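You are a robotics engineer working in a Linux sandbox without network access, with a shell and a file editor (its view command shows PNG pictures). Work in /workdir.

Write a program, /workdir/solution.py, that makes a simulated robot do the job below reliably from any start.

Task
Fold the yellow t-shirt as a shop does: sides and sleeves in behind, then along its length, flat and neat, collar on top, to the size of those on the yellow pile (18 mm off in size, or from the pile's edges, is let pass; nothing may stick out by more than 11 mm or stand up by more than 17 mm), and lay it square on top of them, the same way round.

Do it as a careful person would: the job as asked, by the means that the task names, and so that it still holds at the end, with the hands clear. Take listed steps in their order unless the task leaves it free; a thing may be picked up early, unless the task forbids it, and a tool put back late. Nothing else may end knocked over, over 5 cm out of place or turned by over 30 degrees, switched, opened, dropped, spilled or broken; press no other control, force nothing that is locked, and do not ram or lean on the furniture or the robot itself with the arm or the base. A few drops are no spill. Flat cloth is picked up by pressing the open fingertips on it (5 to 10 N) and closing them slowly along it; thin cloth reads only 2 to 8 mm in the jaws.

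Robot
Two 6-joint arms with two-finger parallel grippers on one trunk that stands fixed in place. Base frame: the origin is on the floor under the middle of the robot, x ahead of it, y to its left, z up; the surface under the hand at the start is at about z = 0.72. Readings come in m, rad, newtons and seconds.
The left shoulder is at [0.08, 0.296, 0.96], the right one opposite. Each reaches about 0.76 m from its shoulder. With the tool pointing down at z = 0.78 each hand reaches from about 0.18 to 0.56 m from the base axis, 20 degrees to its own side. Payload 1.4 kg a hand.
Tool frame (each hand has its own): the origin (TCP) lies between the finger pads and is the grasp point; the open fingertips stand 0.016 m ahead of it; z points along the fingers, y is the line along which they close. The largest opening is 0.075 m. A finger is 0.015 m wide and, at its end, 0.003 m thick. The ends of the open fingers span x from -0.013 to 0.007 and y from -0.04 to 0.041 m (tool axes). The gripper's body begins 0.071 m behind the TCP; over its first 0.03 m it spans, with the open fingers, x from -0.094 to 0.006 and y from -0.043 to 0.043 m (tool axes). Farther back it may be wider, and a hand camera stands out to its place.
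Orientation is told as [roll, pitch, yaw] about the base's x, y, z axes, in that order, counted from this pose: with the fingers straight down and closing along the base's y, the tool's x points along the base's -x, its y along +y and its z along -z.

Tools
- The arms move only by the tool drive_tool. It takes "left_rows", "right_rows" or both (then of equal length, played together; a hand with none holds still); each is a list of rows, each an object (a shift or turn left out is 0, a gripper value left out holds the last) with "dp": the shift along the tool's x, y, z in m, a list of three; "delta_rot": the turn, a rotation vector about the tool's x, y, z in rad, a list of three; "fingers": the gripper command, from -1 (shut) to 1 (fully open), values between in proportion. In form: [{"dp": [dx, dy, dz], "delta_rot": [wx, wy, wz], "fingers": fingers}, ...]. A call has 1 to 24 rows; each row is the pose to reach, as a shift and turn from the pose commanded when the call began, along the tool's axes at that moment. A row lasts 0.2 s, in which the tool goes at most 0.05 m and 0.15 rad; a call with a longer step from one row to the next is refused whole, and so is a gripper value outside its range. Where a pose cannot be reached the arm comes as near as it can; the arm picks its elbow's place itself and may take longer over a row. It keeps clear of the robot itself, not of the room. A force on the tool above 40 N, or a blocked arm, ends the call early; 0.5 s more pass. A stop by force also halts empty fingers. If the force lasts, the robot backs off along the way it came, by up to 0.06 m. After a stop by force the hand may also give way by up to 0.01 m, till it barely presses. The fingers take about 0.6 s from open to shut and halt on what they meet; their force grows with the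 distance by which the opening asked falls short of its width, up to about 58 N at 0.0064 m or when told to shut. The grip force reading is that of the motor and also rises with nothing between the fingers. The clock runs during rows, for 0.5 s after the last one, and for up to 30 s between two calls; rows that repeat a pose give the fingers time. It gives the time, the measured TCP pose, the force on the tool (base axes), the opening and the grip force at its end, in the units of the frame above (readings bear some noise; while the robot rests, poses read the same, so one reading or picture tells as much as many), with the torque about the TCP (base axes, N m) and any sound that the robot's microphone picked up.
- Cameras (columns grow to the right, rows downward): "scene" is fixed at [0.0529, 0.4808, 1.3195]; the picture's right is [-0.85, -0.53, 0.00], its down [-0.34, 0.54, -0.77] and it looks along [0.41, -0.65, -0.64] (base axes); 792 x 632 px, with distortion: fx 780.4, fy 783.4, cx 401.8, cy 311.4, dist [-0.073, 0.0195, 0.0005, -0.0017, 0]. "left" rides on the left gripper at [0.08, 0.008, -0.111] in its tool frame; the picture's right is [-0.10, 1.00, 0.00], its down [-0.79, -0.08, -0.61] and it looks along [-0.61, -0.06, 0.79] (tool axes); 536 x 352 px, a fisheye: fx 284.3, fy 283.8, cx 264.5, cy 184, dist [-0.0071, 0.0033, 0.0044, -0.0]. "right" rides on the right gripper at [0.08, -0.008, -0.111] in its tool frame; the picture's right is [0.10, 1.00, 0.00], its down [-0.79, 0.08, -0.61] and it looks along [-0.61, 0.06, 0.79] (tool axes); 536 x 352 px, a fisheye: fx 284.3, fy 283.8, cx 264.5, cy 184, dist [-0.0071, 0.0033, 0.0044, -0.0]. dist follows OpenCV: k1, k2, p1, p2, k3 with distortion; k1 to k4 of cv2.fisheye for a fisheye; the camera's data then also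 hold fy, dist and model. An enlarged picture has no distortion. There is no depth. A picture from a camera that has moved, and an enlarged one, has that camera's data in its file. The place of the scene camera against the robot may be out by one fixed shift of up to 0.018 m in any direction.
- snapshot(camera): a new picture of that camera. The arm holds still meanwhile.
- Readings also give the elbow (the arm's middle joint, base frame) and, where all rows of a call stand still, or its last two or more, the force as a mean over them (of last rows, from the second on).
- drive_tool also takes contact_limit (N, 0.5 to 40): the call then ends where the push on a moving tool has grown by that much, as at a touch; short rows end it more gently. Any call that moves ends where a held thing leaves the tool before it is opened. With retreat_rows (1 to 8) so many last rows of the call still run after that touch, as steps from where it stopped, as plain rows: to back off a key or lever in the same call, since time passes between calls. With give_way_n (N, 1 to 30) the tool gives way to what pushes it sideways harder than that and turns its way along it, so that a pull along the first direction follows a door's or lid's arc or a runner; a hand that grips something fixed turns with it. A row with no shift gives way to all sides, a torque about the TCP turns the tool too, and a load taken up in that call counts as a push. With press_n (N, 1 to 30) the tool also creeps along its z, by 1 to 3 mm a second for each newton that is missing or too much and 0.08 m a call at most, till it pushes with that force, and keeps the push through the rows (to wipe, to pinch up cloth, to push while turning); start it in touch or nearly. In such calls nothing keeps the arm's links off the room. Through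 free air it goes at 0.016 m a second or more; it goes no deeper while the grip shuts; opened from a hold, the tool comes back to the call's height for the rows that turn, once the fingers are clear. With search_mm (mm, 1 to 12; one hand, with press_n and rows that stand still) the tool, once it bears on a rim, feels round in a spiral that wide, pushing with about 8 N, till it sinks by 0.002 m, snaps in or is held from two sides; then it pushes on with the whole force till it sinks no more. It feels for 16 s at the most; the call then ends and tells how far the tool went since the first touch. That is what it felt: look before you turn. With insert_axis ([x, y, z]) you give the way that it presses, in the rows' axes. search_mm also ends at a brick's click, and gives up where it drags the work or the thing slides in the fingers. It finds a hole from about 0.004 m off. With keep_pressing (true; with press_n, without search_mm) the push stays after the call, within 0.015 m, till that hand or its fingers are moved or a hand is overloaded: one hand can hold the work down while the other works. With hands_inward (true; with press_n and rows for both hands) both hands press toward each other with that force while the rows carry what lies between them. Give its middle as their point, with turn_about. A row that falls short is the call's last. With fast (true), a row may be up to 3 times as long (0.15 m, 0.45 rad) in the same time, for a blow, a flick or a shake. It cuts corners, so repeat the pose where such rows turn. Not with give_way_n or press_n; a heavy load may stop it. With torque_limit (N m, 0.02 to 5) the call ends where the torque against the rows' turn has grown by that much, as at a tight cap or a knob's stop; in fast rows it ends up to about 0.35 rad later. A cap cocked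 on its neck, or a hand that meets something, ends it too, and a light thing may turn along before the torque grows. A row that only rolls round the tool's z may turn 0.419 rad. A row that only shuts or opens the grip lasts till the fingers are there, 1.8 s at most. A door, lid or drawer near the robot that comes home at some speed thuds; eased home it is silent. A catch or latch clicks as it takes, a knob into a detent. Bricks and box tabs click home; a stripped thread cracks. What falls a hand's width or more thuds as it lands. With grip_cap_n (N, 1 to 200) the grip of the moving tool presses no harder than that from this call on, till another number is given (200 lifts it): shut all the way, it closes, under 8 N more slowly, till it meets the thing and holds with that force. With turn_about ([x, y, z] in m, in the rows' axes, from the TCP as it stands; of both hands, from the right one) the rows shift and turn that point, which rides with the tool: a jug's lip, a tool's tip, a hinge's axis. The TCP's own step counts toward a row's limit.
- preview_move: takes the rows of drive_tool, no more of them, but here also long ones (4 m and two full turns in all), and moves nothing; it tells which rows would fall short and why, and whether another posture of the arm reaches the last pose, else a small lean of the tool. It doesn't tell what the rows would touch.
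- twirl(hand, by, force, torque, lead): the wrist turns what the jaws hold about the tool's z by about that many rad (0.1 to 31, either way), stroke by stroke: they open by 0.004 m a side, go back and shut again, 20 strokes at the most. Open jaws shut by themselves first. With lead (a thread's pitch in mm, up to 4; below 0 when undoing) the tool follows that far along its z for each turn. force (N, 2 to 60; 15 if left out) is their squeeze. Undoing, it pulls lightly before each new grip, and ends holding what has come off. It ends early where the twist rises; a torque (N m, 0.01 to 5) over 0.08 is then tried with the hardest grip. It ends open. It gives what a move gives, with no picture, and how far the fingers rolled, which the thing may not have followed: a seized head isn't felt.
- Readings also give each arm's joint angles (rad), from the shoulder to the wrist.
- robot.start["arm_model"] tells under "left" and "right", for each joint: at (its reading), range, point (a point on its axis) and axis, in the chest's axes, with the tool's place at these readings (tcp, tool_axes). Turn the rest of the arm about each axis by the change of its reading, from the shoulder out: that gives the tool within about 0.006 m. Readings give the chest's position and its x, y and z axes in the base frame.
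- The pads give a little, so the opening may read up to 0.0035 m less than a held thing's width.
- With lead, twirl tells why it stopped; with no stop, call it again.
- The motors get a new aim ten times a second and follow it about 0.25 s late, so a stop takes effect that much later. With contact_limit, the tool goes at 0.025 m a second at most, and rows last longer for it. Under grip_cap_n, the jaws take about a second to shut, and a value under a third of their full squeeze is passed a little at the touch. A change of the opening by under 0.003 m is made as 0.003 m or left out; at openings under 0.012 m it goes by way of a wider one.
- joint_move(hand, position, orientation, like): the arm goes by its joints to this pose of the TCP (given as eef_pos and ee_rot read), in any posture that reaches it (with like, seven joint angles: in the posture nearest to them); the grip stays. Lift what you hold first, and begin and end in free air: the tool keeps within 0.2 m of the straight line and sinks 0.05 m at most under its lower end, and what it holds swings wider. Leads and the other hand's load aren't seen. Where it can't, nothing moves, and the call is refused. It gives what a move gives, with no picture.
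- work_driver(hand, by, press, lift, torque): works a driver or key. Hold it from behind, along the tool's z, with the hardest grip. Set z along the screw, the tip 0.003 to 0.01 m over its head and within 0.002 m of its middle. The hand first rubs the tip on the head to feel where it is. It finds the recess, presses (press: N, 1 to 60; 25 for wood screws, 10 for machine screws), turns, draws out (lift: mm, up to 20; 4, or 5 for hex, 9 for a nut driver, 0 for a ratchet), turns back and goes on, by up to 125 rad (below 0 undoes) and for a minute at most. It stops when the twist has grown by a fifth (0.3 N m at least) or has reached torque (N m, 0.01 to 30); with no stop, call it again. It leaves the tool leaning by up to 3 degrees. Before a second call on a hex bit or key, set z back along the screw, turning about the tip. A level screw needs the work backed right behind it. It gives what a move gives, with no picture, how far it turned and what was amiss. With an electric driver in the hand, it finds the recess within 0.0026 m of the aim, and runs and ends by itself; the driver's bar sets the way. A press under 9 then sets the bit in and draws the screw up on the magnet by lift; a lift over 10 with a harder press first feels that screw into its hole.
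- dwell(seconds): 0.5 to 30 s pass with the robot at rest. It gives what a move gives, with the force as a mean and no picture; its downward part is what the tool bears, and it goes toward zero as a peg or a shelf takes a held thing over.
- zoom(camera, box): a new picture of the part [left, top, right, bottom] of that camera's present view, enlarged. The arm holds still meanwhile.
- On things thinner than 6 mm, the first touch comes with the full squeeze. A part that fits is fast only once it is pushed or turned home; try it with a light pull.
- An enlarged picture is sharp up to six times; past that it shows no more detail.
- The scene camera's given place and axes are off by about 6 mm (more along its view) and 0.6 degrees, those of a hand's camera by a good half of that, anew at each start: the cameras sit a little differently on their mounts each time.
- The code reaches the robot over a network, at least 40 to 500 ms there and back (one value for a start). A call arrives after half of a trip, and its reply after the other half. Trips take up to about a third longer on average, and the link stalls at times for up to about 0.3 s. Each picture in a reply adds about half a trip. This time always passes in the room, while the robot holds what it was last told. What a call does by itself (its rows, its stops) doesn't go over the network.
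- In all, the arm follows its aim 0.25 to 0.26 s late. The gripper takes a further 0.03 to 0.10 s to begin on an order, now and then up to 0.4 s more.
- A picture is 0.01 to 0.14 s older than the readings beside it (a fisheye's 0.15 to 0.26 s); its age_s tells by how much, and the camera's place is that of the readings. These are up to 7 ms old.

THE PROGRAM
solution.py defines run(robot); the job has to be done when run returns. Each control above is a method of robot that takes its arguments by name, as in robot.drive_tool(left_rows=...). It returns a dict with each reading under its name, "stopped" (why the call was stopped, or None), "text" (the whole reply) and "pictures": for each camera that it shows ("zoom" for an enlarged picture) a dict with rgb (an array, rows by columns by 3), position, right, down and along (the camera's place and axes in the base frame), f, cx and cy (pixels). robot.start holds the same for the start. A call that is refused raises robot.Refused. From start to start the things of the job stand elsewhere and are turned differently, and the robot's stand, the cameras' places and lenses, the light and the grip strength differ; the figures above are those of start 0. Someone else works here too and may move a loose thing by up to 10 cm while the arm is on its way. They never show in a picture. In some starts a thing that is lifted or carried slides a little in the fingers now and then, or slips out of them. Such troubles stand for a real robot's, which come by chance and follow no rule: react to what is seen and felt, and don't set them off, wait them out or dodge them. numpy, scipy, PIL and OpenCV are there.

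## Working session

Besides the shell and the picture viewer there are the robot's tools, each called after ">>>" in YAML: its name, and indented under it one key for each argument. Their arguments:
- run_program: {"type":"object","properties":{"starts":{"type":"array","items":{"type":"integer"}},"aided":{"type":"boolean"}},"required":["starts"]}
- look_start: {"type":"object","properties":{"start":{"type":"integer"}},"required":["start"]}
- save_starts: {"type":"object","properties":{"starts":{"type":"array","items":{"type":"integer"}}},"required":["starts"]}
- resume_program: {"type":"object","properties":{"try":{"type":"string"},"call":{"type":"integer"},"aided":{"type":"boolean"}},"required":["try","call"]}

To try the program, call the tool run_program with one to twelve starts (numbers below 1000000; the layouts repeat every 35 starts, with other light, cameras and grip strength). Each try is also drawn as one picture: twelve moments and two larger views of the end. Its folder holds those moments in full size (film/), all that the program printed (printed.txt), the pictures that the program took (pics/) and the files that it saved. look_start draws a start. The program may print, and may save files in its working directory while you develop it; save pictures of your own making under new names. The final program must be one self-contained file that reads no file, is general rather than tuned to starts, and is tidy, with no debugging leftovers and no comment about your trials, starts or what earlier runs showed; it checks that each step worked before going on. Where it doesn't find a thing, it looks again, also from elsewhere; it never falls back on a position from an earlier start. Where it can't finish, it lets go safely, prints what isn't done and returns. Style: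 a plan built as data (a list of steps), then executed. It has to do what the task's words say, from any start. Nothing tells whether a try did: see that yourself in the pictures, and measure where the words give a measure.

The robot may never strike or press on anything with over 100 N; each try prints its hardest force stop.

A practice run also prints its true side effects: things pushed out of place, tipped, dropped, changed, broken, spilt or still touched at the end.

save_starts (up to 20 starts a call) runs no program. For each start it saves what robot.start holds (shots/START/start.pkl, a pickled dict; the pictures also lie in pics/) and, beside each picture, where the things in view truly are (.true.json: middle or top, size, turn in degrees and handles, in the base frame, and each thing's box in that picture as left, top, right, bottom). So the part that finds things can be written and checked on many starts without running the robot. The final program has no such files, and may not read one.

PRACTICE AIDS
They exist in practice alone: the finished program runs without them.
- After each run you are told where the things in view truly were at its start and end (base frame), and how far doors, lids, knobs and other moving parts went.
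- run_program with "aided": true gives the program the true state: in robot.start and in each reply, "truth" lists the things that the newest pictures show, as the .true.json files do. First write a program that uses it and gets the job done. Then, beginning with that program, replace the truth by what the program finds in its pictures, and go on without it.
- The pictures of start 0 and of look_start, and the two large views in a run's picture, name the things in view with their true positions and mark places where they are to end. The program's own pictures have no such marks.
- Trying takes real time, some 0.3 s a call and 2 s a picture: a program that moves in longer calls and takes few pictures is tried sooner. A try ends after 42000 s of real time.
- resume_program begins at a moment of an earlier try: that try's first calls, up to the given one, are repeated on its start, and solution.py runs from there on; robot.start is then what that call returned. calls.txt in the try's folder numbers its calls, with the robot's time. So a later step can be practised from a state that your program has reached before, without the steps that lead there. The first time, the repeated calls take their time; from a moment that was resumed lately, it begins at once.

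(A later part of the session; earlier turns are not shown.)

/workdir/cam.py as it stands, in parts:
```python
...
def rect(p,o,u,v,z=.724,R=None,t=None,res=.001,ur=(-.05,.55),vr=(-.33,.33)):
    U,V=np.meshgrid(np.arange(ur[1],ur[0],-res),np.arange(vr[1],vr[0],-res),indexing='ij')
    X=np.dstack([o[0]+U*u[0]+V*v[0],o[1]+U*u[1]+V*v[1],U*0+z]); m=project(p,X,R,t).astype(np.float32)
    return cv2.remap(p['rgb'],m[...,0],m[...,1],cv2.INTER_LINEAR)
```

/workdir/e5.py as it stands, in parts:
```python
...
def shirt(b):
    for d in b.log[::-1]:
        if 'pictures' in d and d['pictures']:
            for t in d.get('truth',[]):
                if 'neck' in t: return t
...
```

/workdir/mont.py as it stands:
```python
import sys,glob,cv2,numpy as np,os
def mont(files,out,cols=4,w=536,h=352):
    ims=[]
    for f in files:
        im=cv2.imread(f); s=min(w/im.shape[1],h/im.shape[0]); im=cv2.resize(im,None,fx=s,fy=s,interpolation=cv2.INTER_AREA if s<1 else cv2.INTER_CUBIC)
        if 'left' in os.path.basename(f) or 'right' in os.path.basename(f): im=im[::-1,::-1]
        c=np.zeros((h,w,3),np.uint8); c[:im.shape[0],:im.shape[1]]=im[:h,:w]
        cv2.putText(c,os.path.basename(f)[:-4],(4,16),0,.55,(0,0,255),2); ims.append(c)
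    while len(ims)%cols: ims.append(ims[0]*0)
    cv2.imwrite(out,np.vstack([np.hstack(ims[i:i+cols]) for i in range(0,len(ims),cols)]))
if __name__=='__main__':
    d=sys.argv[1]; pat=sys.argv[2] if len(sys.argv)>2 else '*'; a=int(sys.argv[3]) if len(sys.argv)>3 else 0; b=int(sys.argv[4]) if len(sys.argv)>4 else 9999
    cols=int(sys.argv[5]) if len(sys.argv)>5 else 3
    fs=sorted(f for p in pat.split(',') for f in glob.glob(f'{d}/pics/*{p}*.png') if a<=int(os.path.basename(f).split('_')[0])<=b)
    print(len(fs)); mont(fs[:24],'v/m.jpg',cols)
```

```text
truly, at the start (base frame, m): yellow t-shirt middle [0.471, -0.071, 0.722], its own corners (two of the hem, then the upper outer ends) [[0.222, 0.126, 0.722], [0.202, -0.239, 0.723], [0.583, -0.352, 0.723], [0.612, 0.196, 0.723]], the middle of its top edge [0.695, -0.083, 0.722], 100% lying open; folded yellow t-shirt middle [0.343, -0.514, 0.772], turned -76.0 degrees; folded yellow t-shirt middle [0.355, -0.508, 0.751], turned -75.0 degrees; folded yellow t-shirt middle [0.348, -0.504, 0.73], turned -77.0 degrees; red tape gun middle [0.364, 0.364, 0.749], turned 10.0 degrees
truly, at the end (base frame, m): yellow t-shirt middle [0.442, -0.038, 0.724], its own corners (two of the hem, then the upper outer ends) [[0.196, 0.117, 0.722], [0.224, -0.247, 0.722], [0.634, -0.268, 0.722], [0.487, 0.22, 0.721]], the middle of its top edge [0.631, 0.022, 0.722], 92% lying open; red tape gun middle [0.364, 0.364, 0.749], turned 10.0 degrees
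3 0.0
     right tip [0.2575 0.0498 0.8189] err [ 0.8 -0.5 -1.1] rerr [-0.3  0.2 -0.3] F [1.5, 1.9, -0.7] open 0.03 0.1
    >> left hand out of reach, approached as far as the arm can: row 7 (row 7: the arm would meet the other arm; short by 0.008 m and 0.0 rad)
b t=20.2 real=340 
     left tip [0.5463 0.0936 0.7462] err [-0.9  4.   1.2] rerr [0.2 0.3 0.2] F [6.1, -2.6, -0.3] open 0.03 0.1
     right tip [0.2576 0.0523 0.745 ] err [0.8 1.8 0. ] rerr [ 0.2 -0.1 -0.4] F [2.3, 2.3, -0.9] open 0.03 0.0
c t=21.3 real=357 
     left tip [0.5499 0.0894 0.731 ] err [ 2.6 -0.1  0.9] rerr [ 0.  -0.1 -0. ] F [-5.5, 3.2, 2.6] open 0.03 0.0
     right tip [0.254  0.0518 0.7334] err [-2.5  1.2  3.4] rerr [ 0.8  1.2 -0.3] F [2.5, 0.3, 6.9] open 0.03 0.1
press t=22.9 real=430 
     left tip [0.5512 0.0895 0.7248] err [ 1.3  0.  -6.2] rerr [-0.   0.   0.1] F [-4.5, 1.2, 5.9] open 0.03 0.0
     right tip [0.2525 0.0522 0.7326] err [-1.3  0.3 -0.8] rerr [ 0.3  0.6 -0.1] F [2.3, 0.2, 7.4] open 0.03 0.2
close t=25.2 real=596 
     left tip [0.5525 0.0872 0.7243] err [ 1.2 -2.1 -0.5] rerr [-0.5 -0.2 -0.1] F [5.0, -1.8, 7.0] open 0.0029 51.8
     right tip [0.2512 0.0512 0.7316] err [-1.1 -0.8 -1. ] rerr [-0.7  0.6  0.1] F [3.0, -0.5, 6.6] open 0.0 40.3
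up t=26.8 real=675 
     left tip [0.5472 0.0912 0.7425] err [ 0.1  1.6 -7.5] rerr [ 0.3  0.6 -0. ] F [3.1, -2.4, -0.3] open 0.06 0.0
     right tip [0.2621 0.0487 0.7434] err [ 4.7 -1.6 -6.6] rerr [-0.5 -2.   0.5] F [-0.2, 1.2, -1.6] open 0.0598 0.1
c t=27.6 real=701 
     left tip [0.5475 0.0898 0.7301] err [0.2 0.3 0.1] rerr [-0.   0.  -0.1] F [4.7, -2.0, -0.1] open 0.06 0.0
     right tip [0.2552 0.0522 0.7337] err [-1.4  1.7  3.7] rerr [0.4 0.8 0.5] F [1.8, -0.9, 5.6] open 0.0598 0.0
press t=29.2 real=775 
     left tip [0.5516 0.089  0.7254] err [ 4.  -0.8 -4.8] rerr [-0.1 -0.4  0. ] F [-5.0, 2.2, 4.6] open 0.06 0.0
     right tip [0.2542 0.053  0.7331] err [-0.9  0.7 -0.6] rerr [ 0.3  0.5 -0.1] F [3.5, 1.8, 7.3] open 0.0598 0.0
close t=36.9 real=1144 
     left tip [0.5543 0.0856 0.7242] err [ 2.5 -3.2 -1.2] rerr [-0.8 -0.7  0.1] F [-1.9, 0.7, 7.7] open 0.0043 13.9
     right tip [0.2525 0.0527 0.7321] err [-1.5 -0.3 -1. ] rerr [-0.1  0.6 -0.2] F [6.0, 0.9, 6.4] open 0.0 39.6
up t=38.5 real=1204 
     left tip [0.5447 0.093  0.7427] err [-2.4  3.2 -7.3] rerr [1.  0.9 0.1] F [3.6, -2.6, -0.9] open 0.0598 0.0
     right tip [0.2611 0.0502 0.7442] err [ 3.9  0.  -5.8] rerr [-0.6 -1.6 -0.1] F [-1.3, -0.3, 0.3] open 0.0598 0.0

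start 16: the program ran to its end; ended at 91 s after 78 calls; force stops 0; side effects: none; picture: runs/010_start16/film.png
truly, at the start (base frame, m): yellow t-shirt middle [0.458, 0.095, 0.722], its own corners (two of the hem, then the upper outer ends) [[0.199, 0.278, 0.722], [0.198, -0.087, 0.723], [0.584, -0.18, 0.722], [0.585, 0.369, 0.723]], the middle of its top edge [0.682, 0.095, 0.722], 100% lying open; folded yellow t-shirt middle [0.355, -0.312, 0.772], turned -74.0 degrees; folded yellow t-shirt middle [0.367, -0.307, 0.751], turned -73.0 degrees; folded yellow t-shirt middle [0.36, -0.302, 0.73], turned -75.0 degrees; red tape gun middle [0.364, 0.564, 0.749], turned 10.0 degrees
truly, at the end (base frame, m): yellow t-shirt middle [0.421, -0.287, 0.8], its own corners (two of the hem, then the upper outer ends) [[0.423, -0.266, 0.785], [0.37, -0.24, 0.784], [0.482, -0.307, 0.763], [0.435, -0.199, 0.801]], the middle of its top edge [0.528, -0.277, 0.785], 24% lying open; folded yellow t-shirt middle [0.355, -0.312, 0.772], turned -74.0 degrees; folded yellow t-shirt middle [0.367, -0.307, 0.751], turned -73.0 degrees; folded yellow t-shirt middle [0.36, -0.302, 0.73], turned -75.0 degrees; red tape gun middle [0.364, 0.564, 0.749], turned 10.0 degrees
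[-4.3, -0.4, -0.9] open 0.075 0.1
pile t=53.3 real=1445 
     right tip [ 0.2956 -0.3309  0.9235] err [-1.5 -2.5  1.5] rerr [0.4 0.5 0.4] F [3.3, -1.2, 0.5] open 0.075 0.0
pile t=54.7 real=1450 
     right tip [ 0.2429 -0.3431  0.8331] err [-1.7  0.6  1.1] rerr [ 0.1 -0.3 -0.4] F [0.3, -0.1, 1.0] open 0.075 0.0
tl 6
a t=57.3 real=1458 
     right tip [0.3592 0.0682 0.8492] err [-0.1  0.2 -0.8] rerr [-0.2  0.1  0.2] F [-4.5, -5.2, -1.3] open 0.0399 0.1
b t=58.9 real=1464 
     right tip [0.3881 0.0972 0.763 ] err [-1.2 -0.8  3. ] rerr [-0.2  0.1  0. ] F [-1.3, 0.1, 1.7] open 0.0399 0.1
c t=60.2 real=1482 
     right tip [0.3904 0.0996 0.7301] err [ 0.9  1.4 -2.9] rerr [ 0.5 -0.4 -0.1] F [-5.9, -6.5, 0.8] open 0.0399 0.1
press t=61.8 real=1532 
     right tip [0.3907 0.0995 0.7235] err [ 0.4 -0.1 -6.6] rerr [-0.1  0.3  0.1] F [-2.7, -2.8, 8.1] open 0.0399 0.2
close t=69.0 real=1872 
     right tip [0.3883 0.0967 0.7222] err [-2.3 -2.7 -1.3] rerr [-0.4  0.4  0.5] F [0.4, -0.9, 10.0] open 0.0018 57.4
lift t=72.8 real=2029 
     right tip [0.387  0.0389 1.0391] err [ -2.3  -0.  -10.9] rerr [-0.3  0.1 -0.2] F [-0.5, 0.2, -0.5] open 0.0018 57.4
carry t=77.1 real=2152 
     right tip [ 0.4728 -0.2784  1.0713] err [-2.4 -1.  -0.7] rerr [ 0.2 -0.2  0.2] F [-1.8, 0.5, -2.3] open 0.0018 56.9
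lay t=81.3 real=2310 
     right tip [ 0.2547 -0.3375  0.8039] err [ 9.8  6.1 -0.1] rerr [ 0.6 -1.4 -0.5] F [0.6, -0.2, 1.3] open 0.0018 57.3
open t=83.7 real=2386 
     right tip [ 0.2512 -0.3376  0.882 ] err [-3.3 -0.2 -2.4] rerr [ 0.2  0.6 -0.2] F [0.3, 1.3, -1.4] open 0.03 0.1
pile t=84.7 real=2389 
     right tip [ 0.2974 -0.3298  0.9425] err [ 0.2 -1.3  0.5] rerr [0.  0.1 0.5] F [-2.6, 2.2, -1.1] open 0.0747 0.1
up t=87.8 real=2398 
     right tip [ 0.3343 -0.3111  0.9501] err [-0.7  1.   0.1] rerr [-0.5 -0.1 -0.3] F [-2.2, -0.8, -1.1] open 0.0747 0.0
up t=90.3 real=2409 
     right tip [ 0.3243 -0.1717  0.8847] err [-0.7  0.3  0.7] rerr [0.1 0.1 0.3] F [-2.8, -1.2, -1.4] open 0.0747 0.1
{'name': 'yellow t-shirt', 'centre': [0.421, -0.287, 0.8], 'corners': [[0.488, -0.386, 0.781], [0.54, -0.273, 0.776], [0.44, -0.16, 0.816], [0.26, -0.324, 0.808]], 'top_z': 0.846, 'own_corners': [[0.423, -0.266, 0.785], [0.37, -0.24, 0.784], [0.482, -0.307, 0.763], [0.435, -0.199, 0.801]], 'lies_open': 0.24, 'neck': [0.528, -0.277, 0.785]} {'name': 'folded yellow t-shirt', 'centre': [0.355, -0.312, 0.772], 'size': [0.215, 0.244, 0.021], 'yaw': -74.0, 'tilt': 0, 'foot_top_z': [0.761, 0.782]}

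start 19: the program ran to its end; ended at 40 s after 38 calls; force stops 0; side effects: none; picture: runs/010_start19/film.png
truly, at the start (base frame, m): yellow t-shirt middle [0.417, -0.001, 0.722], its own corners (two of the hem, then the upper outer ends) [[0.151, 0.172, 0.722], [0.164, -0.192, 0.723], [0.554, -0.27, 0.723], [0.534, 0.278, 0.723]], the middle of its top edge [0.641, 0.007, 0.722], 100% lying open; folded yellow t-shirt middle [0.347, -0.449, 0.772], turned -76.0 degrees; folded yellow t-shirt middle [0.358, -0.443, 0.751], turned -75.0 degrees; red tape gun middle [0.364, 0.414, 0.749], turned 10.0 degrees; folded yellow t-shirt middle [0.351, -0.439, 0.73], turned -78.0 degrees
truly, at the end (base frame, m): yellow t-shirt middle [0.433, 0.015, 0.723], its own corners (two of the hem, then the upper outer ends) [[0.118, 0.0, 0.717], [0.344, -0.286, 0.722], [0.7, -0.107, 0.722], [0.406, 0.288, 0.722]], the middle of its top edge [0.595, 0.163, 0.722], 98% lying open; red tape gun middle [0.364, 0.414, 0.749], turned 10.0 degrees; folded yellow t-shirt middle [0.351, -0.439, 0.73], turned -78.0 degrees; folded yellow t-shirt middle [0.347, -0.449, 0.772], turned -76.0 degrees; folded yellow t-shirt middle [0.358, -0.443, 0.751], turned -75.0 degrees
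.3] rerr [-0.   0.1  0.2] F [-5.8, 1.1, 1.5] open 0.045 0.0
     right tip [ 0.2013 -0.0265  0.7468] err [ 2.  -0.2  1.8] rerr [-0.2 -0.2 -0.4] F [-0.1, 0.3, 1.9] open 0.045 0.1
c t=19.3 real=251 
     left tip [0.5159 0.1881 0.7307] err [ 1.3 -0.8  0.7] rerr [-0.   0.2 -0. ] F [-1.8, 0.6, 1.0] open 0.045 0.0
     right tip [ 0.2009 -0.027   0.7387] err [ 1.5 -0.8  8.7] rerr [ 0.1 -0.3  0. ] F [-0.6, -0.3, 3.0] open 0.045 0.1
    >> right hand out of reach, approached as far as the arm can: row 1 (row 1: the arm would meet the robot's body; short by 0.008 m and 0.0 rad)
press t=20.9 real=313 
     left tip [0.5158 0.1878 0.7213] err [-0.1 -0.3 -9.4] rerr [0. 0. 0.] F [0.5, -0.3, 4.8] open 0.045 0.0
     right tip [ 0.1981 -0.0271  0.737 ] err [-2.5 -0.1 -1.7] rerr [-0.   1.  -0.1] F [-0.2, -0.1, 5.6] open 0.045 0.0
close t=27.7 real=774 
     left tip [0.5151 0.1863 0.7204] err [-0.6 -1.4 -0.9] rerr [-0.3  0.4 -0.1] F [-2.3, 1.0, 7.5] open 0.0046 10.4
     right tip [ 0.196  -0.0281  0.7355] err [-1.9 -0.9 -1.5] rerr [-0.3  0.8 -0. ] F [2.9, 2.9, 8.1] open 0.0 46.5
up t=29.1 real=829 
     left tip [0.5149 0.1907 0.7447] err [-0.   1.7 -5.3] rerr [ 0.5 -0.7  0.2] F [-3.0, 0.5, 0.6] open 0.0602 0.0
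     right tip [ 0.2037 -0.0274  0.7459] err [ 4.1 -1.2 -4.1] rerr [ 0.1 -1.2  0.3] F [1.8, 1.9, -1.5] open 0.0602 0.1
c t=29.9 real=836 
     left tip [0.5147 0.1903 0.7308] err [-0.1  1.4  0.8] rerr [ 0.1 -0.2  0.2] F [1.7, -1.2, 0.8] open 0.0602 0.0
     right tip [ 0.203  -0.0268  0.7406] err [ 3.5 -0.6 10.6] rerr [ 0.2 -0.7  0. ] F [-1.2, -1.0, 0.7] open 0.0602 0.0
    >> right hand out of reach, approached as far as the arm can: row 1 (row 1: the arm would meet the robot's body; short by 0.009 m and 0.017 rad)
press t=31.5 real=895 
     left tip [0.5146 0.1905 0.7211] err [ 0.   0.2 -9.7] rerr [0.  0.2 0. ] F [-1.1, -0.3, 4.4] open 0.0602 0.1
     right tip [ 0.2009 -0.0265  0.738 ] err [-1.9  0.2 -2.6] rerr [0.  0.7 0. ] F [1.4, 0.2, 6.2] open 0.0602 0.0
close t=38.9 real=1271 
     left tip [0.5127 0.1889 0.7203] err [-1.7 -1.5 -0.8] rerr [-0.6  0.7 -0.2] F [0.0, -1.1, 7.8] open 0.0046 13.8
     right tip [ 0.1986 -0.0277  0.7369] err [-2.2 -1.1 -1.1] rerr [-0.3  0.6  0.2] F [2.2, 0.4, 8.3] open 0.0 43.0
up t=40.4 real=1324 
     left tip [0.5149 0.1895 0.7446] err [ 0.2  0.5 -5.4] rerr [ 0.4 -0.1 -0.1] F [3.9, -0.5, -1.3] open 0.06 0.0
     right tip [ 0.204  -0.0252  0.7466] err [ 4.3  0.9 -3.4] rerr [ 0.4 -1.3 -0.1] F [1.8, 2.2, -1.9] open 0.0598 0.0

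start 26: the program ran to its end; ended at 121 s after 78 calls; force stops 1, the hardest at 40 N; side effects: none; picture: runs/010_start26/film.png
truly, at the start (base frame, m): yellow t-shirt middle [0.481, 0.152, 0.722], its own corners (two of the hem, then the upper outer ends) [[0.219, 0.331, 0.722], [0.224, -0.034, 0.723], [0.612, -0.12, 0.723], [0.604, 0.428, 0.723]], the middle of its top edge [0.705, 0.155, 0.722], 100% lying open; folded yellow t-shirt middle [0.483, -0.343, 0.772], turned -86.0 degrees; folded yellow t-shirt middle [0.496, -0.34, 0.751], turned -85.0 degrees; folded yellow t-shirt middle [0.489, -0.337, 0.73], turned -88.0 degrees; red tape gun middle [0.414, 0.564, 0.749], turned 10.0 degrees
truly, at the end (base frame, m): yellow t-shirt middle [0.513, -0.328, 0.799], its own corners (two of the hem, then the upper outer ends) [[0.558, -0.284, 0.784], [0.523, -0.389, 0.784], [0.609, -0.37, 0.771], [0.557, -0.226, 0.721]], the middle of its top edge [0.614, -0.39, 0.786], 24% lying open; folded yellow t-shirt middle [0.482, -0.343, 0.772], turned -86.0 degrees; folded yellow t-shirt middle [0.495, -0.34, 0.751], turned -85.0 degrees; folded yellow t-shirt middle [0.489, -0.337, 0.73], turned -88.0 degrees; red tape gun middle [0.414, 0.564, 0.749], turned 10.0 degrees
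 0.012 m and 0.0 rad)
pile t=74.5 real=1777 
     right tip [ 0.3995 -0.3458  0.929 ] err [-22.3   1.3   7.3] rerr [0.3 5.  0.4] F [3.7, -1.8, 1.4] open 0.0745 0.1
pile t=76.8 real=1786 
     right tip [ 0.3695 -0.352   0.8324] err [ 1.2 -0.8  0.3] rerr [-0.5 -0.2 -0.2] F [1.8, -1.1, 1.0] open 0.0745 0.1
tl 0
a t=80.3 real=1798 
     right tip [0.3511 0.026  0.8525] err [-0.7  0.5  2.5] rerr [ 0.6 -0.  -0.2] F [-3.6, -4.0, -0.7] open 0.0395 0.2
b t=82.7 real=1809 
     right tip [0.3829 0.0562 0.7613] err [1.  0.8 1.3] rerr [ 0.3 -0.2  0.2] F [-5.5, -5.4, 0.3] open 0.0395 0.1
c t=84.5 real=1815 
     right tip [0.3805 0.0542 0.7335] err [-1.2 -1.   0.5] rerr [-0.2  0.4  0.2] F [-5.6, -4.9, 1.8] open 0.0395 0.0
press t=86.4 real=1869 
     right tip [0.3807 0.0546 0.7219] err [  0.2   0.3 -11.6] rerr [ 0.2 -0.  -0.1] F [-2.1, -3.1, 7.9] open 0.0395 0.1
close t=89.5 real=2033 
     right tip [0.3804 0.0586 0.7206] err [-0.3  3.8 -1.3] rerr [ 0.8 -0.1 -0. ] F [3.5, 3.4, 10.8] open 0.0029 57.8
lift t=94.7 real=2243 
     right tip [0.3796 0.018  1.0401] err [-2.1  0.8 -9.7] rerr [-1.9  0.5  0.2] F [5.4, 5.0, 2.0] open 0.0029 58.4
carry t=101.0 real=2411 
     right tip [ 0.6045 -0.3345  1.0679] err [-3.1 -0.4 -4. ] rerr [0.5 0.4 0.3] F [-4.5, 1.1, -2.6] open 0.0027 57.6
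lay t=106.8 real=2582 
     right tip [ 0.3817 -0.347   0.8065] err [12.8  4.   2.3] rerr [ 0.3 -2.5 -0.4] F [2.0, -0.3, 0.0] open 0.0027 58.0
open t=110.8 real=2680 
     right tip [ 0.3781 -0.3462  0.8826] err [-3.2  0.7 -4.3] rerr [ 0.3  1.5 -0.1] F [0.7, 0.8, -0.8] open 0.0296 0.1
pile t=112.6 real=2683 
     right tip [ 0.424  -0.3472  0.9437] err [ 0.8 -0.   1.6] rerr [-0.2 -0.1  0.1] F [-0.8, -0.1, -0.5] open 0.0745 0.0
up t=116.4 real=2695 
     right tip [ 0.4836 -0.3445  0.9467] err [19.1 -1.4 -3.4] rerr [-0.2 -5.2 -0.2] F [4.5, -0.6, 0.8] open 0.0745 0.0
up t=120.2 real=2706 
     right tip [ 0.4257 -0.2034  0.8898] err [-25.8  -0.4   5.7] rerr [-0.   5.4  0.3] F [4.6, 0.9, 0.3] open 0.0745 0.1
{'name': 'yellow t-shirt', 'centre': [0.513, -0.328, 0.799], 'corners': [[0.617, -0.423, 0.77], [0.608, -0.222, 0.77], [0.382, -0.306, 0.8], [0.383, -0.376, 0.802]], 'top_z': 0.837, 'own_corners': [[0.558, -0.284, 0.784], [0.523, -0.389, 0.784], [0.609, -0.37, 0.771], [0.557, -0.226, 0.721]], 'lies_open': 0.24, 'neck': [0.614, -0.39, 0.786]} {'name': 'folded yellow t-shirt', 'centre': [0.483, -0.343, 0.772], 'size': [0.215, 0.244, 0.021], 'yaw': -86.0, 'tilt': 0, 'foot_top_z': [0.761, 0.782]}

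start 30: the program ran to its end; ended at 101 s after 78 calls; force stops 0; side effects: none; picture: runs/010_start30/film.png
truly, at the start (base frame, m): yellow t-shirt middle [0.475, -0.042, 0.722], its own corners (two of the hem, then the upper outer ends) [[0.227, 0.157, 0.722], [0.204, -0.207, 0.723], [0.584, -0.324, 0.723], [0.619, 0.224, 0.723]], the middle of its top edge [0.699, -0.056, 0.722], 100% lying open; folded yellow t-shirt middle [0.396, -0.445, 0.772], turned -106.0 degrees; folded yellow t-shirt middle [0.404, -0.456, 0.751], turned -105.0 degrees; folded yellow t-shirt middle [0.4, -0.447, 0.73], turned -107.0 degrees
truly, at the end (base frame, m): yellow t-shirt middle [0.408, -0.441, 0.803], its own corners (two of the hem, then the upper outer ends) [[0.452, -0.459, 0.783], [0.465, -0.483, 0.784], [0.483, -0.513, 0.786], [0.49, -0.387, 0.791]], the middle of its top edge [0.504, -0.456, 0.821], 25% lying open; folded yellow t-shirt middle [0.396, -0.445, 0.772], turned -106.0 degrees; folded yellow t-shirt middle [0.404, -0.456, 0.751], turned -105.0 degrees; folded yellow t-shirt middle [0.4, -0.447, 0.73], turned -107.0 degrees; red tape gun middle [0.414, 0.414, 0.749], turned 10.0 degrees; brown carton right bottom flap middle [0.308, 0.645, 0.724], turned to -0.0 degrees (shut 90.0, open 0.0); brown carton right wall middle [0.39, 0.645, 0.724], turned to 2.0 degrees (shut 90.0, open 0.0); brown carton back bottom flap middle [0.304, 0.68, 0.731], turned to 0.0 degrees (shut 90.0, open 0.0); brown carton back wall middle [0.39, 0.68, 0.731], turned to 178.0 degrees (shut 90.0, open 0.0); brown carton right top flap middle [0.473, 0.645, 0.724], turned to -0.0 degrees (shut 90.0, open 0.0)
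truly, parts that move: brown carton right bottom flap turns from 90 (shut) to 0 (open) degrees: -0 at the start, -0 to -0 on the way, -0 at the end; brown carton right wall turns from 90 (shut) to 0 (open) degrees: 2 at the start, 2 to 2 on the way, 2 at the end; brown carton back bottom flap turns from 90 (shut) to 0 (open) degrees: 0 at the start, 0 to 0 on the way, 0 at the end; brown carton back wall turns from 90 (shut) to 0 (open) degrees: 178 at the start, 178 to 178 on the way, 178 at the end; brown carton right top flap turns from 90 (shut) to 0 (open) degrees: -0 at the start, -0 to -0 on the way, -0 at the end
, 0.2, -1.0] open 0.075 0.0
pile t=59.5 real=1551 
     right tip [ 0.3388 -0.4287  0.9223] err [ 0.6 -0.4  0.3] rerr [0.4 0.2 0.5] F [2.8, -1.7, 1.4] open 0.075 0.1
pile t=61.0 real=1558 
     right tip [ 0.287  -0.4133  0.8323] err [1.5 0.1 0.2] rerr [-0.  -0.1 -0.8] F [2.7, -2.2, 0.7] open 0.075 0.0
tl 0
a t=64.6 real=1568 
     right tip [ 0.3507 -0.0387  0.8487] err [-4.  -0.7 -1.3] rerr [0.  0.1 0.1] F [-4.7, -3.2, 0.0] open 0.0601 0.0
b t=66.4 real=1574 
     right tip [ 0.3826 -0.0072  0.7611] err [-2.   0.8  1.1] rerr [-0.1  0.2  0.4] F [-4.0, -3.9, 1.6] open 0.0601 0.1
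c t=67.6 real=1578 
     right tip [ 0.3855 -0.0069  0.7339] err [0.7 1.1 0.9] rerr [ 0.1 -0.3 -0.2] F [-0.3, -1.1, 2.2] open 0.0601 0.1
press t=69.3 real=1637 
     right tip [ 0.3847 -0.0071  0.7226] err [ -0.7  -0.2 -11.3] rerr [-0.1  0.2 -0. ] F [-2.4, -2.0, 8.3] open 0.0601 0.5
close t=76.6 real=1983 
     right tip [ 0.3822 -0.0067  0.7222] err [-2.2  0.3 -0.4] rerr [0.2 1.  0.2] F [-1.6, -2.1, 10.4] open 0.0034 54.4
lift t=80.7 real=2154 
     right tip [ 0.3803 -0.0172  1.0404] err [-4.6 -3.  -9.6] rerr [-1.  -0.7 -0. ] F [0.2, -0.6, -2.4] open 0.0034 53.8
carry t=86.3 real=2362 
     right tip [ 0.5148 -0.4757  1.0675] err [-1.3  3.5 -4.4] rerr [0.6 0.4 0.4] F [3.7, -1.5, 1.3] open 0.0034 52.8
lay t=91.2 real=2519 
     right tip [ 0.294  -0.4125  0.8052] err [8.1 0.9 1. ] rerr [ 0.1 -1.8 -0.7] F [2.8, -0.1, -0.4] open 0.0034 52.7
open t=93.8 real=2593 
     right tip [ 0.2916 -0.4105  0.8836] err [-2.2  1.9 -2. ] rerr [0.4 1.  0. ] F [-0.7, -0.2, -2.0] open 0.0304 0.1
pile t=94.9 real=2595 
     right tip [ 0.3383 -0.4294  0.9411] err [-0.  -0.9 -1. ] rerr [-0.3 -0.1  0.2] F [-1.7, 1.5, -1.6] open 0.0744 0.1
up t=98.1 real=2602 
     right tip [ 0.3771 -0.4449  0.9511] err [1.  0.  1.1] rerr [ 0.2 -0.2 -0.2] F [-5.3, 2.2, -0.7] open 0.0744 0.1
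up t=100.9 real=2611 
     right tip [ 0.3646 -0.3058  0.883 ] err [-1.2 -0.8 -1. ] rerr [-0.   0.6  0.4] F [2.8, -1.2, 1.5] open 0.0744 0.1
{'name': 'yellow t-shirt', 'centre': [0.408, -0.441, 0.803], 'corners': [[0.46, -0.567, 0.793], [0.518, -0.337, 0.787], [0.304, -0.364, 0.807], [0.31, -0.51, 0.8]], 'top_z': 0.838, 'own_corners': [[0.452, -0.459, 0.783], [0.465, -0.483, 0.784], [0.483, -0.513, 0.786], [0.49, -0.387, 0.791]], 'lies_open': 0.25, 'neck': [0.504, -0.456, 0.821]} {'name': 'folded yellow t-shirt', 'centre': [0.396, -0.445, 0.772], 'size': [0.215, 0.244, 0.021], 'yaw': -106.0, 'tilt': 0, 'foot_top_z': [0.761, 0.782]}

start 34: the program ran to its end; ended at 85 s after 78 calls; force stops 0; side effects: none; picture: runs/010_start34/film.png
truly, at the start (base frame, m): yellow t-shirt middle [0.439, 0.097, 0.722], its own corners (two of the hem, then the upper outer ends) [[0.173, 0.27, 0.722], [0.187, -0.095, 0.723], [0.576, -0.172, 0.723], [0.555, 0.376, 0.723]], the middle of its top edge [0.663, 0.106, 0.722], 100% lying open; folded yellow t-shirt middle [0.316, -0.333, 0.772], turned -96.0 degrees; red tape gun middle [0.364, 0.514, 0.749], turned 10.0 degrees; folded yellow t-shirt middle [0.324, -0.34, 0.751], turned -95.0 degrees; folded yellow t-shirt middle [0.319, -0.336, 0.73], turned -98.0 degrees
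truly, at the end (base frame, m): yellow t-shirt middle [0.322, -0.334, 0.801], its own corners (two of the hem, then the upper outer ends) [[0.397, -0.319, 0.784], [0.366, -0.367, 0.784], [0.411, -0.375, 0.783], [0.386, -0.283, 0.783]], the middle of its top edge [0.39, -0.414, 0.799], 26% lying open; folded yellow t-shirt middle [0.316, -0.333, 0.772], turned -96.0 degrees; folded yellow t-shirt middle [0.324, -0.34, 0.751], turned -95.0 degrees; folded yellow t-shirt middle [0.319, -0.336, 0.73], turned -98.0 degrees; red tape gun middle [0.364, 0.514, 0.749], turned 10.0 degrees
0.2, -2.4] open 0.0752 0.1
pile t=50.9 real=1345 
     right tip [ 0.205  -0.3215  0.8384] err [ 3.5 -0.7  6.3] rerr [ 0.4  0.3 -0.4] F [1.8, -0.1, 0.8] open 0.0752 0.1
    >> right hand out of reach, approached as far as the arm can: row 3 (row 3: the arm would meet the robot's body; short by 0.004 m and 0.0 rad)
tl 0
a t=54.1 real=1353 
     right tip [0.3524 0.0209 0.8463] err [-5.9  0.  -3.7] rerr [-0.2  0.  -0. ] F [-4.9, -4.5, -1.2] open 0.0752 0.2
b t=55.8 real=1359 
     right tip [0.3891 0.0514 0.7614] err [0.8 0.5 1.4] rerr [-0.2  0.   0.3] F [-6.4, -5.8, 0.0] open 0.0752 0.1
c t=56.8 real=1364 
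     right tip [0.39   0.0515 0.7348] err [1.7 0.6 1.8] rerr [-0.  -0.2  0.2] F [-0.7, -1.6, 2.5] open 0.0752 0.0
press t=58.4 real=1409 
     right tip [0.3891 0.051  0.7235] err [ -0.9  -0.5 -11.3] rerr [ 0.1  0.3 -0.1] F [-4.7, -3.9, 8.8] open 0.0752 0.1
close t=61.8 real=1540 
     right tip [0.3868 0.051  0.7236] err [-2.  -0.1  0.1] rerr [0.1 0.8 0.2] F [1.7, 1.7, 11.4] open 0.0036 57.8
lift t=65.6 real=1694 
     right tip [0.3824 0.0136 1.0385] err [ -6.   -1.6 -11.5] rerr [-1.1 -0.5 -0.1] F [3.1, 2.7, 2.4] open 0.0036 58.2
carry t=70.8 real=1926 
     right tip [ 0.4403 -0.3435  1.0688] err [ 0.   2.4 -3.2] rerr [0.4 0.  0.4] F [-1.0, 1.3, -1.6] open 0.0036 57.6
lay t=75.0 real=2139 
     right tip [ 0.2121 -0.3177  0.8027] err [10.   3.1 -1.2] rerr [ 0.5 -2.1 -0.8] F [1.1, -0.2, 1.9] open 0.0036 58.3
open t=77.3 real=2233 
     right tip [ 0.2082 -0.3158  0.8832] err [-3.6  1.9 -0.1] rerr [0.2 1.3 0.2] F [-0.1, 0.2, -2.0] open 0.0296 0.1
pile t=78.9 real=2237 
     right tip [ 0.2559 -0.3271  0.942 ] err [-0.4 -0.3  0. ] rerr [-0.  -0.1  0.1] F [-1.7, 0.2, -0.4] open 0.0752 0.1
up t=81.8 real=2247 
     right tip [ 0.2967 -0.3337  0.9495] err [ 0.8 -0.7 -0.5] rerr [-0.1  0.4 -0.4] F [-3.7, -0.6, -1.1] open 0.0752 0.0
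up t=84.5 real=2258 
     right tip [ 0.2853 -0.1921  0.8849] err [-0.7  0.9  0.9] rerr [ 0.2 -0.1  0.5] F [1.5, 0.4, 1.4] open 0.0752 0.1
{'name': 'yellow t-shirt', 'centre': [0.322, -0.334, 0.801], 'corners': [[0.22, -0.431, 0.798], [0.405, -0.434, 0.783], [0.437, -0.24, 0.785], [0.209, -0.272, 0.797]], 'top_z': 0.834, 'own_corners': [[0.397, -0.319, 0.784], [0.366, -0.367, 0.784], [0.411, -0.375, 0.783], [0.386, -0.283, 0.783]], 'lies_open': 0.26, 'neck': [0.39, -0.414, 0.799]} {'name': 'folded yellow t-shirt', 'centre': [0.316, -0.333, 0.772], 'size': [0.215, 0.244, 0.021], 'yaw': -96.0, 'tilt': 0, 'foot_top_z': [0.761, 0.782]}
```

```bash
cd /workdir; ls runs/010_start0/pics | grep png | tr '\n' ' '; python3 - <<'E'
from mont import mont
import glob
S=[0,1,3,7,8,16,26,30,34]
mont([sorted(glob.glob(f'runs/010_start{s}/pics/*right.png'))[-2] for s in S],'v/m.jpg',3)
E
```

```text
000_left.png 000_right.png 000_scene.png 002_left.png 003_right.png 005_left.png 006_right.png 007_scene.png 016_left.png 017_right.png 018_scene.png 020_left.png 021_right.png 023_left.png 024_right.png 028_left.png 029_right.png 032_left.png 033_right.png 036_scene.png 037_left.png 038_right.png 040_left.png 041_right.png 044_left.png 045_right.png 049_scene.png 050_left.png 051_right.png 053_right.png 056_right.png 058_right.png 060_right.png 063_right.png 068_right.png 069_left.png 071_right.png 072_left.png 073_scene.png 075_right.png 076_left.png 077_scene.png 079_right.png 080_scene.png 083_right.png 086_right.png 087_scene.png 089_right.png 
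```

View /workdir/v/m.jpg

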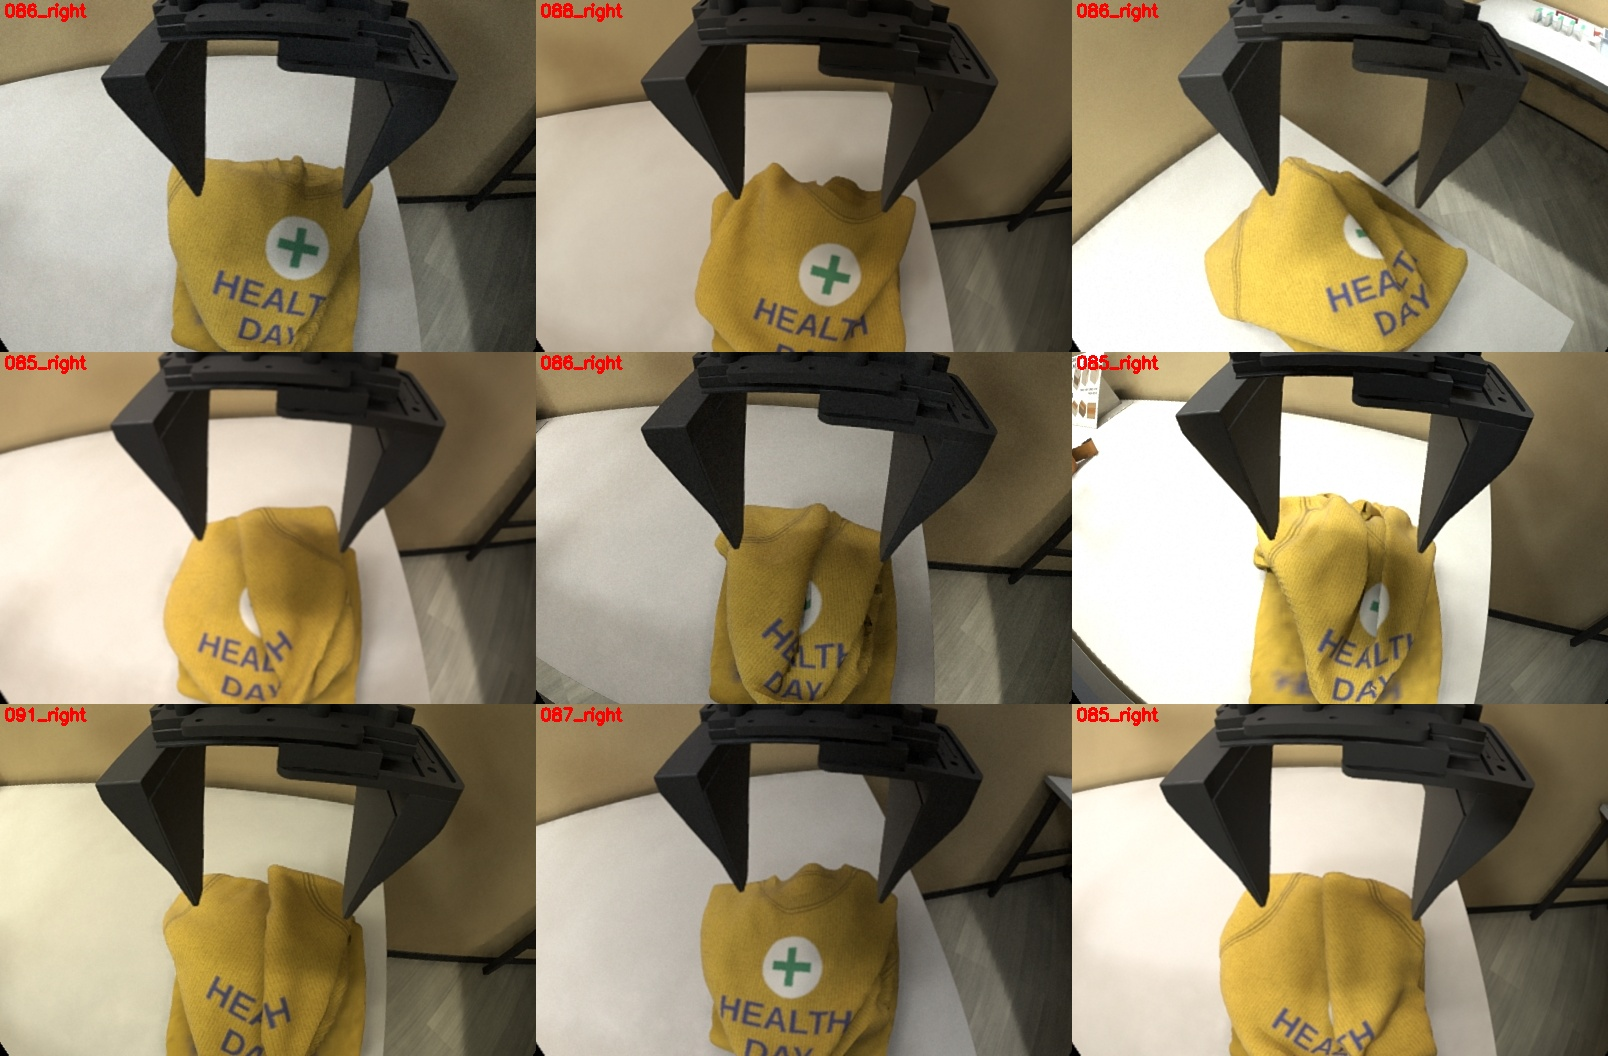

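View /workdir/runs/010_start30/film.png

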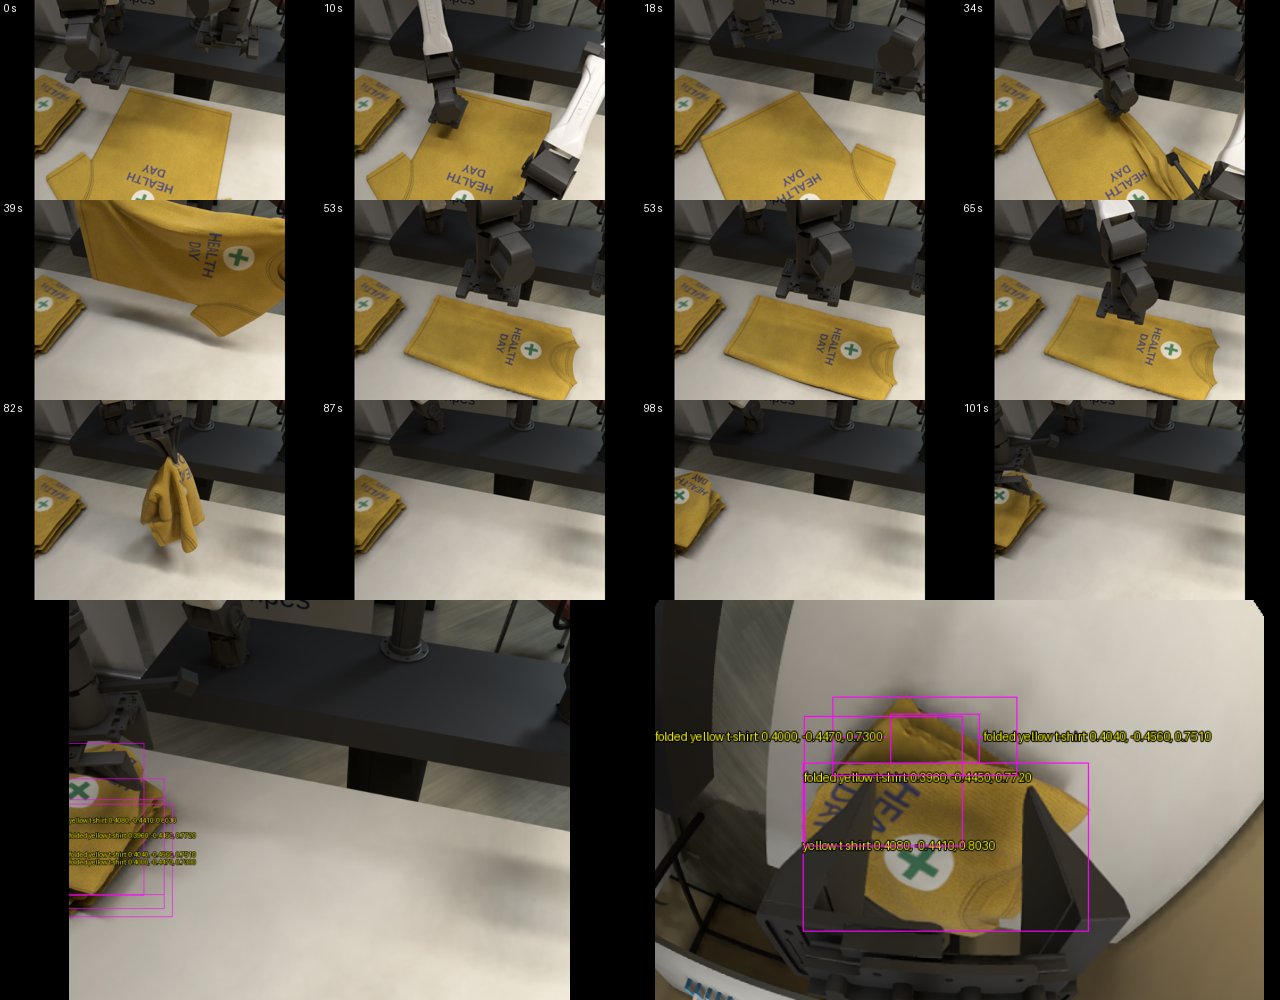

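```bash
cd /workdir; cat > lg.py <<'E'
import pickle,numpy as np,cv2
from cam import *
def load(r): return pickle.load(open(f'runs/{r}/log.pkl','rb'))
def snaps(L,cam): return [(i,d) for i,d in enumerate(L) if d['tag'].startswith('snap') and cam in d['pictures']]
def after(L,tag,cam,k=0):
    i=[j for j,d in enumerate(L) if d['tag']==tag][k]
    return next(d for j,d in snaps(L,cam) if j>i)
def sh(d): return next((t for t in d['truth'] if 'neck' in t),None)
def grid(ims,cols,out='v/m.jpg'):
    ims=list(ims)
    while len(ims)%cols: ims.append(ims[0]*0)
    cv2.imwrite(out,np.vstack([np.hstack(ims[i:i+cols]) for i in range(0,len(ims),cols)])[...,::-1])
def lab(im,t): im=np.ascontiguousarray(im); cv2.putText(im,str(t),(4,16),0,.55,(255,0,0),2); return im
E
python3 - <<'E'
from lg import *
ims=[]
for s in [0,1,3,7,8,16,26,30,34]:
    L=load(f'010_start{s}'); d=after(L,'open','left'); t=sh(d); c=t['centre']
    print(s,t['own_corners'],t['neck'],t['top_z'])
    for cam in ('left','right'):
        p=after(L,'open',cam)['pictures'][cam]
        ims.append(lab(rect(p,c,(1,0),(0,1),.728,ur=(-.16,.16),vr=(-.3,.3),res=.00125),f'{s} {cam}'))
grid(ims,4)
E
for s in 0 1 3 7 8 13 16 19 26 30 34; do echo $s $(grep -h "^{'ro\|^span" runs/010_start$s/printed.txt); grep -h -A3 "^turn" runs/010_start$s/printed.txt | grep -v "^up"| cut -c1-150; done
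```

```text
0 [[0.355, -0.206, 0.722], [0.415, -0.214, 0.721], [0.353, 0.151, 0.721], [0.456, 0.173, 0.725]] [0.429, 0.265, 0.722] 0.743
1 [[0.334, -0.242, 0.722], [0.411, -0.243, 0.721], [0.363, 0.125, 0.721], [0.45, 0.136, 0.725]] [0.426, 0.234, 0.722] 0.741
3 [[0.354, -0.275, 0.722], [0.415, -0.285, 0.722], [0.386, 0.069, 0.721], [0.441, 0.109, 0.729]] [0.431, 0.187, 0.722] 0.744
7 [[0.324, -0.147, 0.722], [0.429, -0.149, 0.721], [0.366, 0.212, 0.721], [0.436, 0.228, 0.726]] [0.395, 0.327, 0.722] 0.742
8 [[0.308, -0.224, 0.722], [0.424, -0.224, 0.721], [0.377, 0.149, 0.721], [0.429, 0.15, 0.728]] [0.4, 0.251, 0.722] 0.741
16 [[0.304, -0.141, 0.722], [0.411, -0.137, 0.722], [0.37, 0.213, 0.721], [0.435, 0.227, 0.725]] [0.412, 0.335, 0.722] 0.744
26 [[0.33, -0.154, 0.722], [0.403, -0.185, 0.721], [0.378, 0.164, 0.721], [0.424, 0.207, 0.726]] [0.407, 0.292, 0.722] 0.743
30 [[0.311, -0.242, 0.722], [0.436, -0.248, 0.721], [0.381, 0.126, 0.721], [0.424, 0.139, 0.726]] [0.389, 0.23, 0.722] 0.743
34 [[0.304, -0.183, 0.722], [0.413, -0.184, 0.722], [0.377, 0.195, 0.721], [0.415, 0.195, 0.725]] [0.409, 0.288, 0.722] 0.745
0 {'ro': 0, 'rF': 3, 'op': 0.03, 'n': 2, 'e': -0.03, 'hd': 87, 'op3': 0.04, 'F': 5, 'lean': 15} span 0.3903 hem 0.3614 sleeves 0.5483
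turn t=13.2 real=177 
     left tip [0.4301 0.2515 0.7204] err [ 8.8 -3.7 -9.2] rerr [-0.7 -1.7  0.5] F [-0.6, -0.4, 7.1] open 0.0 41.3
     right tip [ 0.4789 -0.1254  0.7212] err [-5.5 -1.1 -6.5] rerr [ 0.1  1.4 -0.5] F [2.6, 2.2, 3.8] open 0.0 41.7
1 {'ro': 0.04, 'rF': 3, 'op': 0.03, 'n': 4, 'e': -0.03, 'hd': 87, 'op3': 0.06, 'F': 5, 'lean': 15} span 0.3915 hem 0.3642 sleeves 0.5487
turn t=15.3 real=235 
     left tip [0.4136 0.1845 0.7209] err [ 6.1 -2.3 -3.6] rerr [-0.2 -0.8  0.4] F [3.5, -0.2, 5.8] open 0.04 0.0
     right tip [ 0.4683 -0.191   0.7217] err [-5.9  0.7 -5. ] rerr [-0.1  1.1 -0.5] F [-3.4, 0.1, 3.9] open 0.04 0.1
3 {'ro': 0.075, 'rF': 3, 'op': 0.045, 'n': 2, 'e': -0.03, 'hd': 87, 'op3': 0.075, 'F': 5, 'lean': 15} span 0.3917 hem 0.3622 sleeves 0.5481
turn t=12.8 real=164 
     left tip [0.468  0.1103 0.7303] err [ 2.3  1.  -4.3] rerr [ 0.6  0.1 -0.1] F [-2.6, 0.4, -0.1] open 0.075 0.0
     right tip [ 0.514  -0.268   0.7197] err [-6.7 -0.6 -8.8] rerr [-0.2  1.3 -0.4] F [-4.6, 0.1, 4.8] open 0.075 0.1
7 {'ro': 0.04, 'rF': 5, 'op': 0.06, 'n': 2, 'e': -0.04, 'hd': 87, 'op3': 0.075, 'F': 5, 'lean': 15} span 0.389 hem 0.3635 sleeves 0.548
turn t=13.7 real=249 
     left tip [0.4807 0.302  0.7222] err [11.7 -1.6 -2.8] rerr [-0.7 -2.1  0.2] F [4.3, 0.2, 8.6] open 0.04 0.0
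     right tip [ 0.5299 -0.0759  0.7229] err [-4.8  0.1 -0.2] rerr [-0.   0.6 -0.7] F [5.8, 3.6, 5.3] open 0.04 0.1
8 {'ro': 0.075, 'rF': 5, 'op': 0.06, 'n': 4, 'e': -0.04, 'hd': 87, 'op3': 0.04, 'F': 5, 'lean': 15} span 0.3897 hem 0.3643 sleeves 0.5487
turn t=13.2 real=231 
     left tip [0.5074 0.2768 0.7224] err [14.  -0.3 -3.8] rerr [ 0.2 -2.3  0.5] F [4.6, 1.0, 8.9] open 0.075 0.1
     right tip [ 0.5509 -0.0975  0.7228] err [-4.1  2.6 -0.7] rerr [ 0.1  0.6 -0.4] F [3.9, 1.4, 7.0] open 0.075 0.2
13 {'ro': 0, 'rF': 3, 'op': 0.03, 'n': 2, 'e': -0.04, 'hd': 87, 'op3': 0.075, 'F': 8, 'lean': 15} span 0.2931 hem 0.364 sleeves 0.5438
turn t=13.0 real=228 
     left tip [0.4291 0.1106 0.7222] err [11.4 -4.2 -2.6] rerr [-1.1 -2.1  0.5] F [3.5, 0.5, 8.4] open 0.0 39.7
     right tip [ 0.4694 -0.2645  0.7188] err [-16.2  -0.3 -10.4] rerr [-0.3  3.4 -0.9] F [-7.7, 0.3, 4.5] open 0.0 40.1
16 {'ro': 0.04, 'rF': 3, 'op': 0.03, 'n': 4, 'e': -0.04, 'hd': 87, 'op3': 0.04, 'F': 8, 'lean': 15} span 0.3904 hem 0.3282 sleeves 0.549
turn t=12.9 real=211 
     left tip [0.4165 0.2736 0.7233] err [ 9.1 -3.4 -0.9] rerr [-1.2 -2.1  0.5] F [4.0, 0.5, 6.5] open 0.0402 0.3
     right tip [ 0.4699 -0.0996  0.7226] err [-5.8  0.2 -3.2] rerr [ 0.3  1.4 -0.5] F [-4.3, -1.6, 4.4] open 0.0399 0.1
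19 {'ro': 0.075, 'rF': 3, 'op': 0.045, 'n': 2, 'e': -0.05, 'hd': 87, 'op3': 0.06, 'F': 8, 'lean': 15} span 0.3817 hem 0.3639 sleeves 0.5467
turn t=11.9 real=194 
     left tip [0.4098 0.1826 0.721 ] err [ 2.3  0.4 -4.2] rerr [-0.1 -0.2 -0.1] F [3.6, 0.1, 7.0] open 0.0749 0.1
     right tip [ 0.4658 -0.1978  0.7208] err [-7.2 -0.1 -9.2] rerr [ 0.1  1.7 -0.1] F [-5.5, -1.2, 4.4] open 0.075 0.1
26 {'ro': 0, 'rF': 5, 'op': 0.045, 'n': 4, 'e': -0.05, 'hd': 87, 'op3': 0.04, 'F': 8, 'lean': 15} span 0.3911 hem 0.3643 sleeves 0.5477
turn t=17.6 real=295 
     left tip [0.4366 0.3316 0.7193] err [ 9.5 -3.8 -2.7] rerr [-1.3 -1.5  0.1] F [4.4, -0.3, 7.8] open 0.0 44.9
     right tip [ 0.4912 -0.042   0.7211] err [-4.9 -1.2 -2.6] rerr [-0.3  1.3 -0.5] F [4.4, 3.5, 5.9] open 0.0 44.6
30 {'ro': 0.04, 'rF': 5, 'op': 0.06, 'n': 2, 'e': -0.05, 'hd': 87, 'op3': 0.06, 'F': 8, 'lean': 15} span 0.3894 hem 0.3581 sleeves 0.548
turn t=14.1 real=213 
     left tip [0.4394 0.1402 0.7225] err [10.  -1.2 -2.2] rerr [-0.7 -1.2  0.2] F [5.4, -0.4, 9.4] open 0.04 0.1
     right tip [ 0.4814 -0.2388  0.7213] err [-8.1 -3.7 -3.3] rerr [-0.7  1.8 -0.9] F [-7.3, -0.6, 7.8] open 0.04 0.0
34 {'ro': 0.075, 'rF': 5, 'op': 0.06, 'n': 4, 'e': -0.05, 'hd': 87, 'op3': 0.075, 'F': 8, 'lean': 15} span 0.3923 hem 0.3638 sleeves 0.5487
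turn t=13.3 real=221 
     left tip [0.4184 0.2843 0.7223] err [ 5.8  1.3 -0.4] rerr [ 0.1 -1.8 -0.3] F [3.9, 1.3, 9.5] open 0.0748 0.1
     right tip [ 0.4642 -0.0976  0.7216] err [-9.1  0.2 -2.7] rerr [ 0.3  2.4 -0.4] F [-5.9, -0.5, 6.9] open 0.0752 0.0
```

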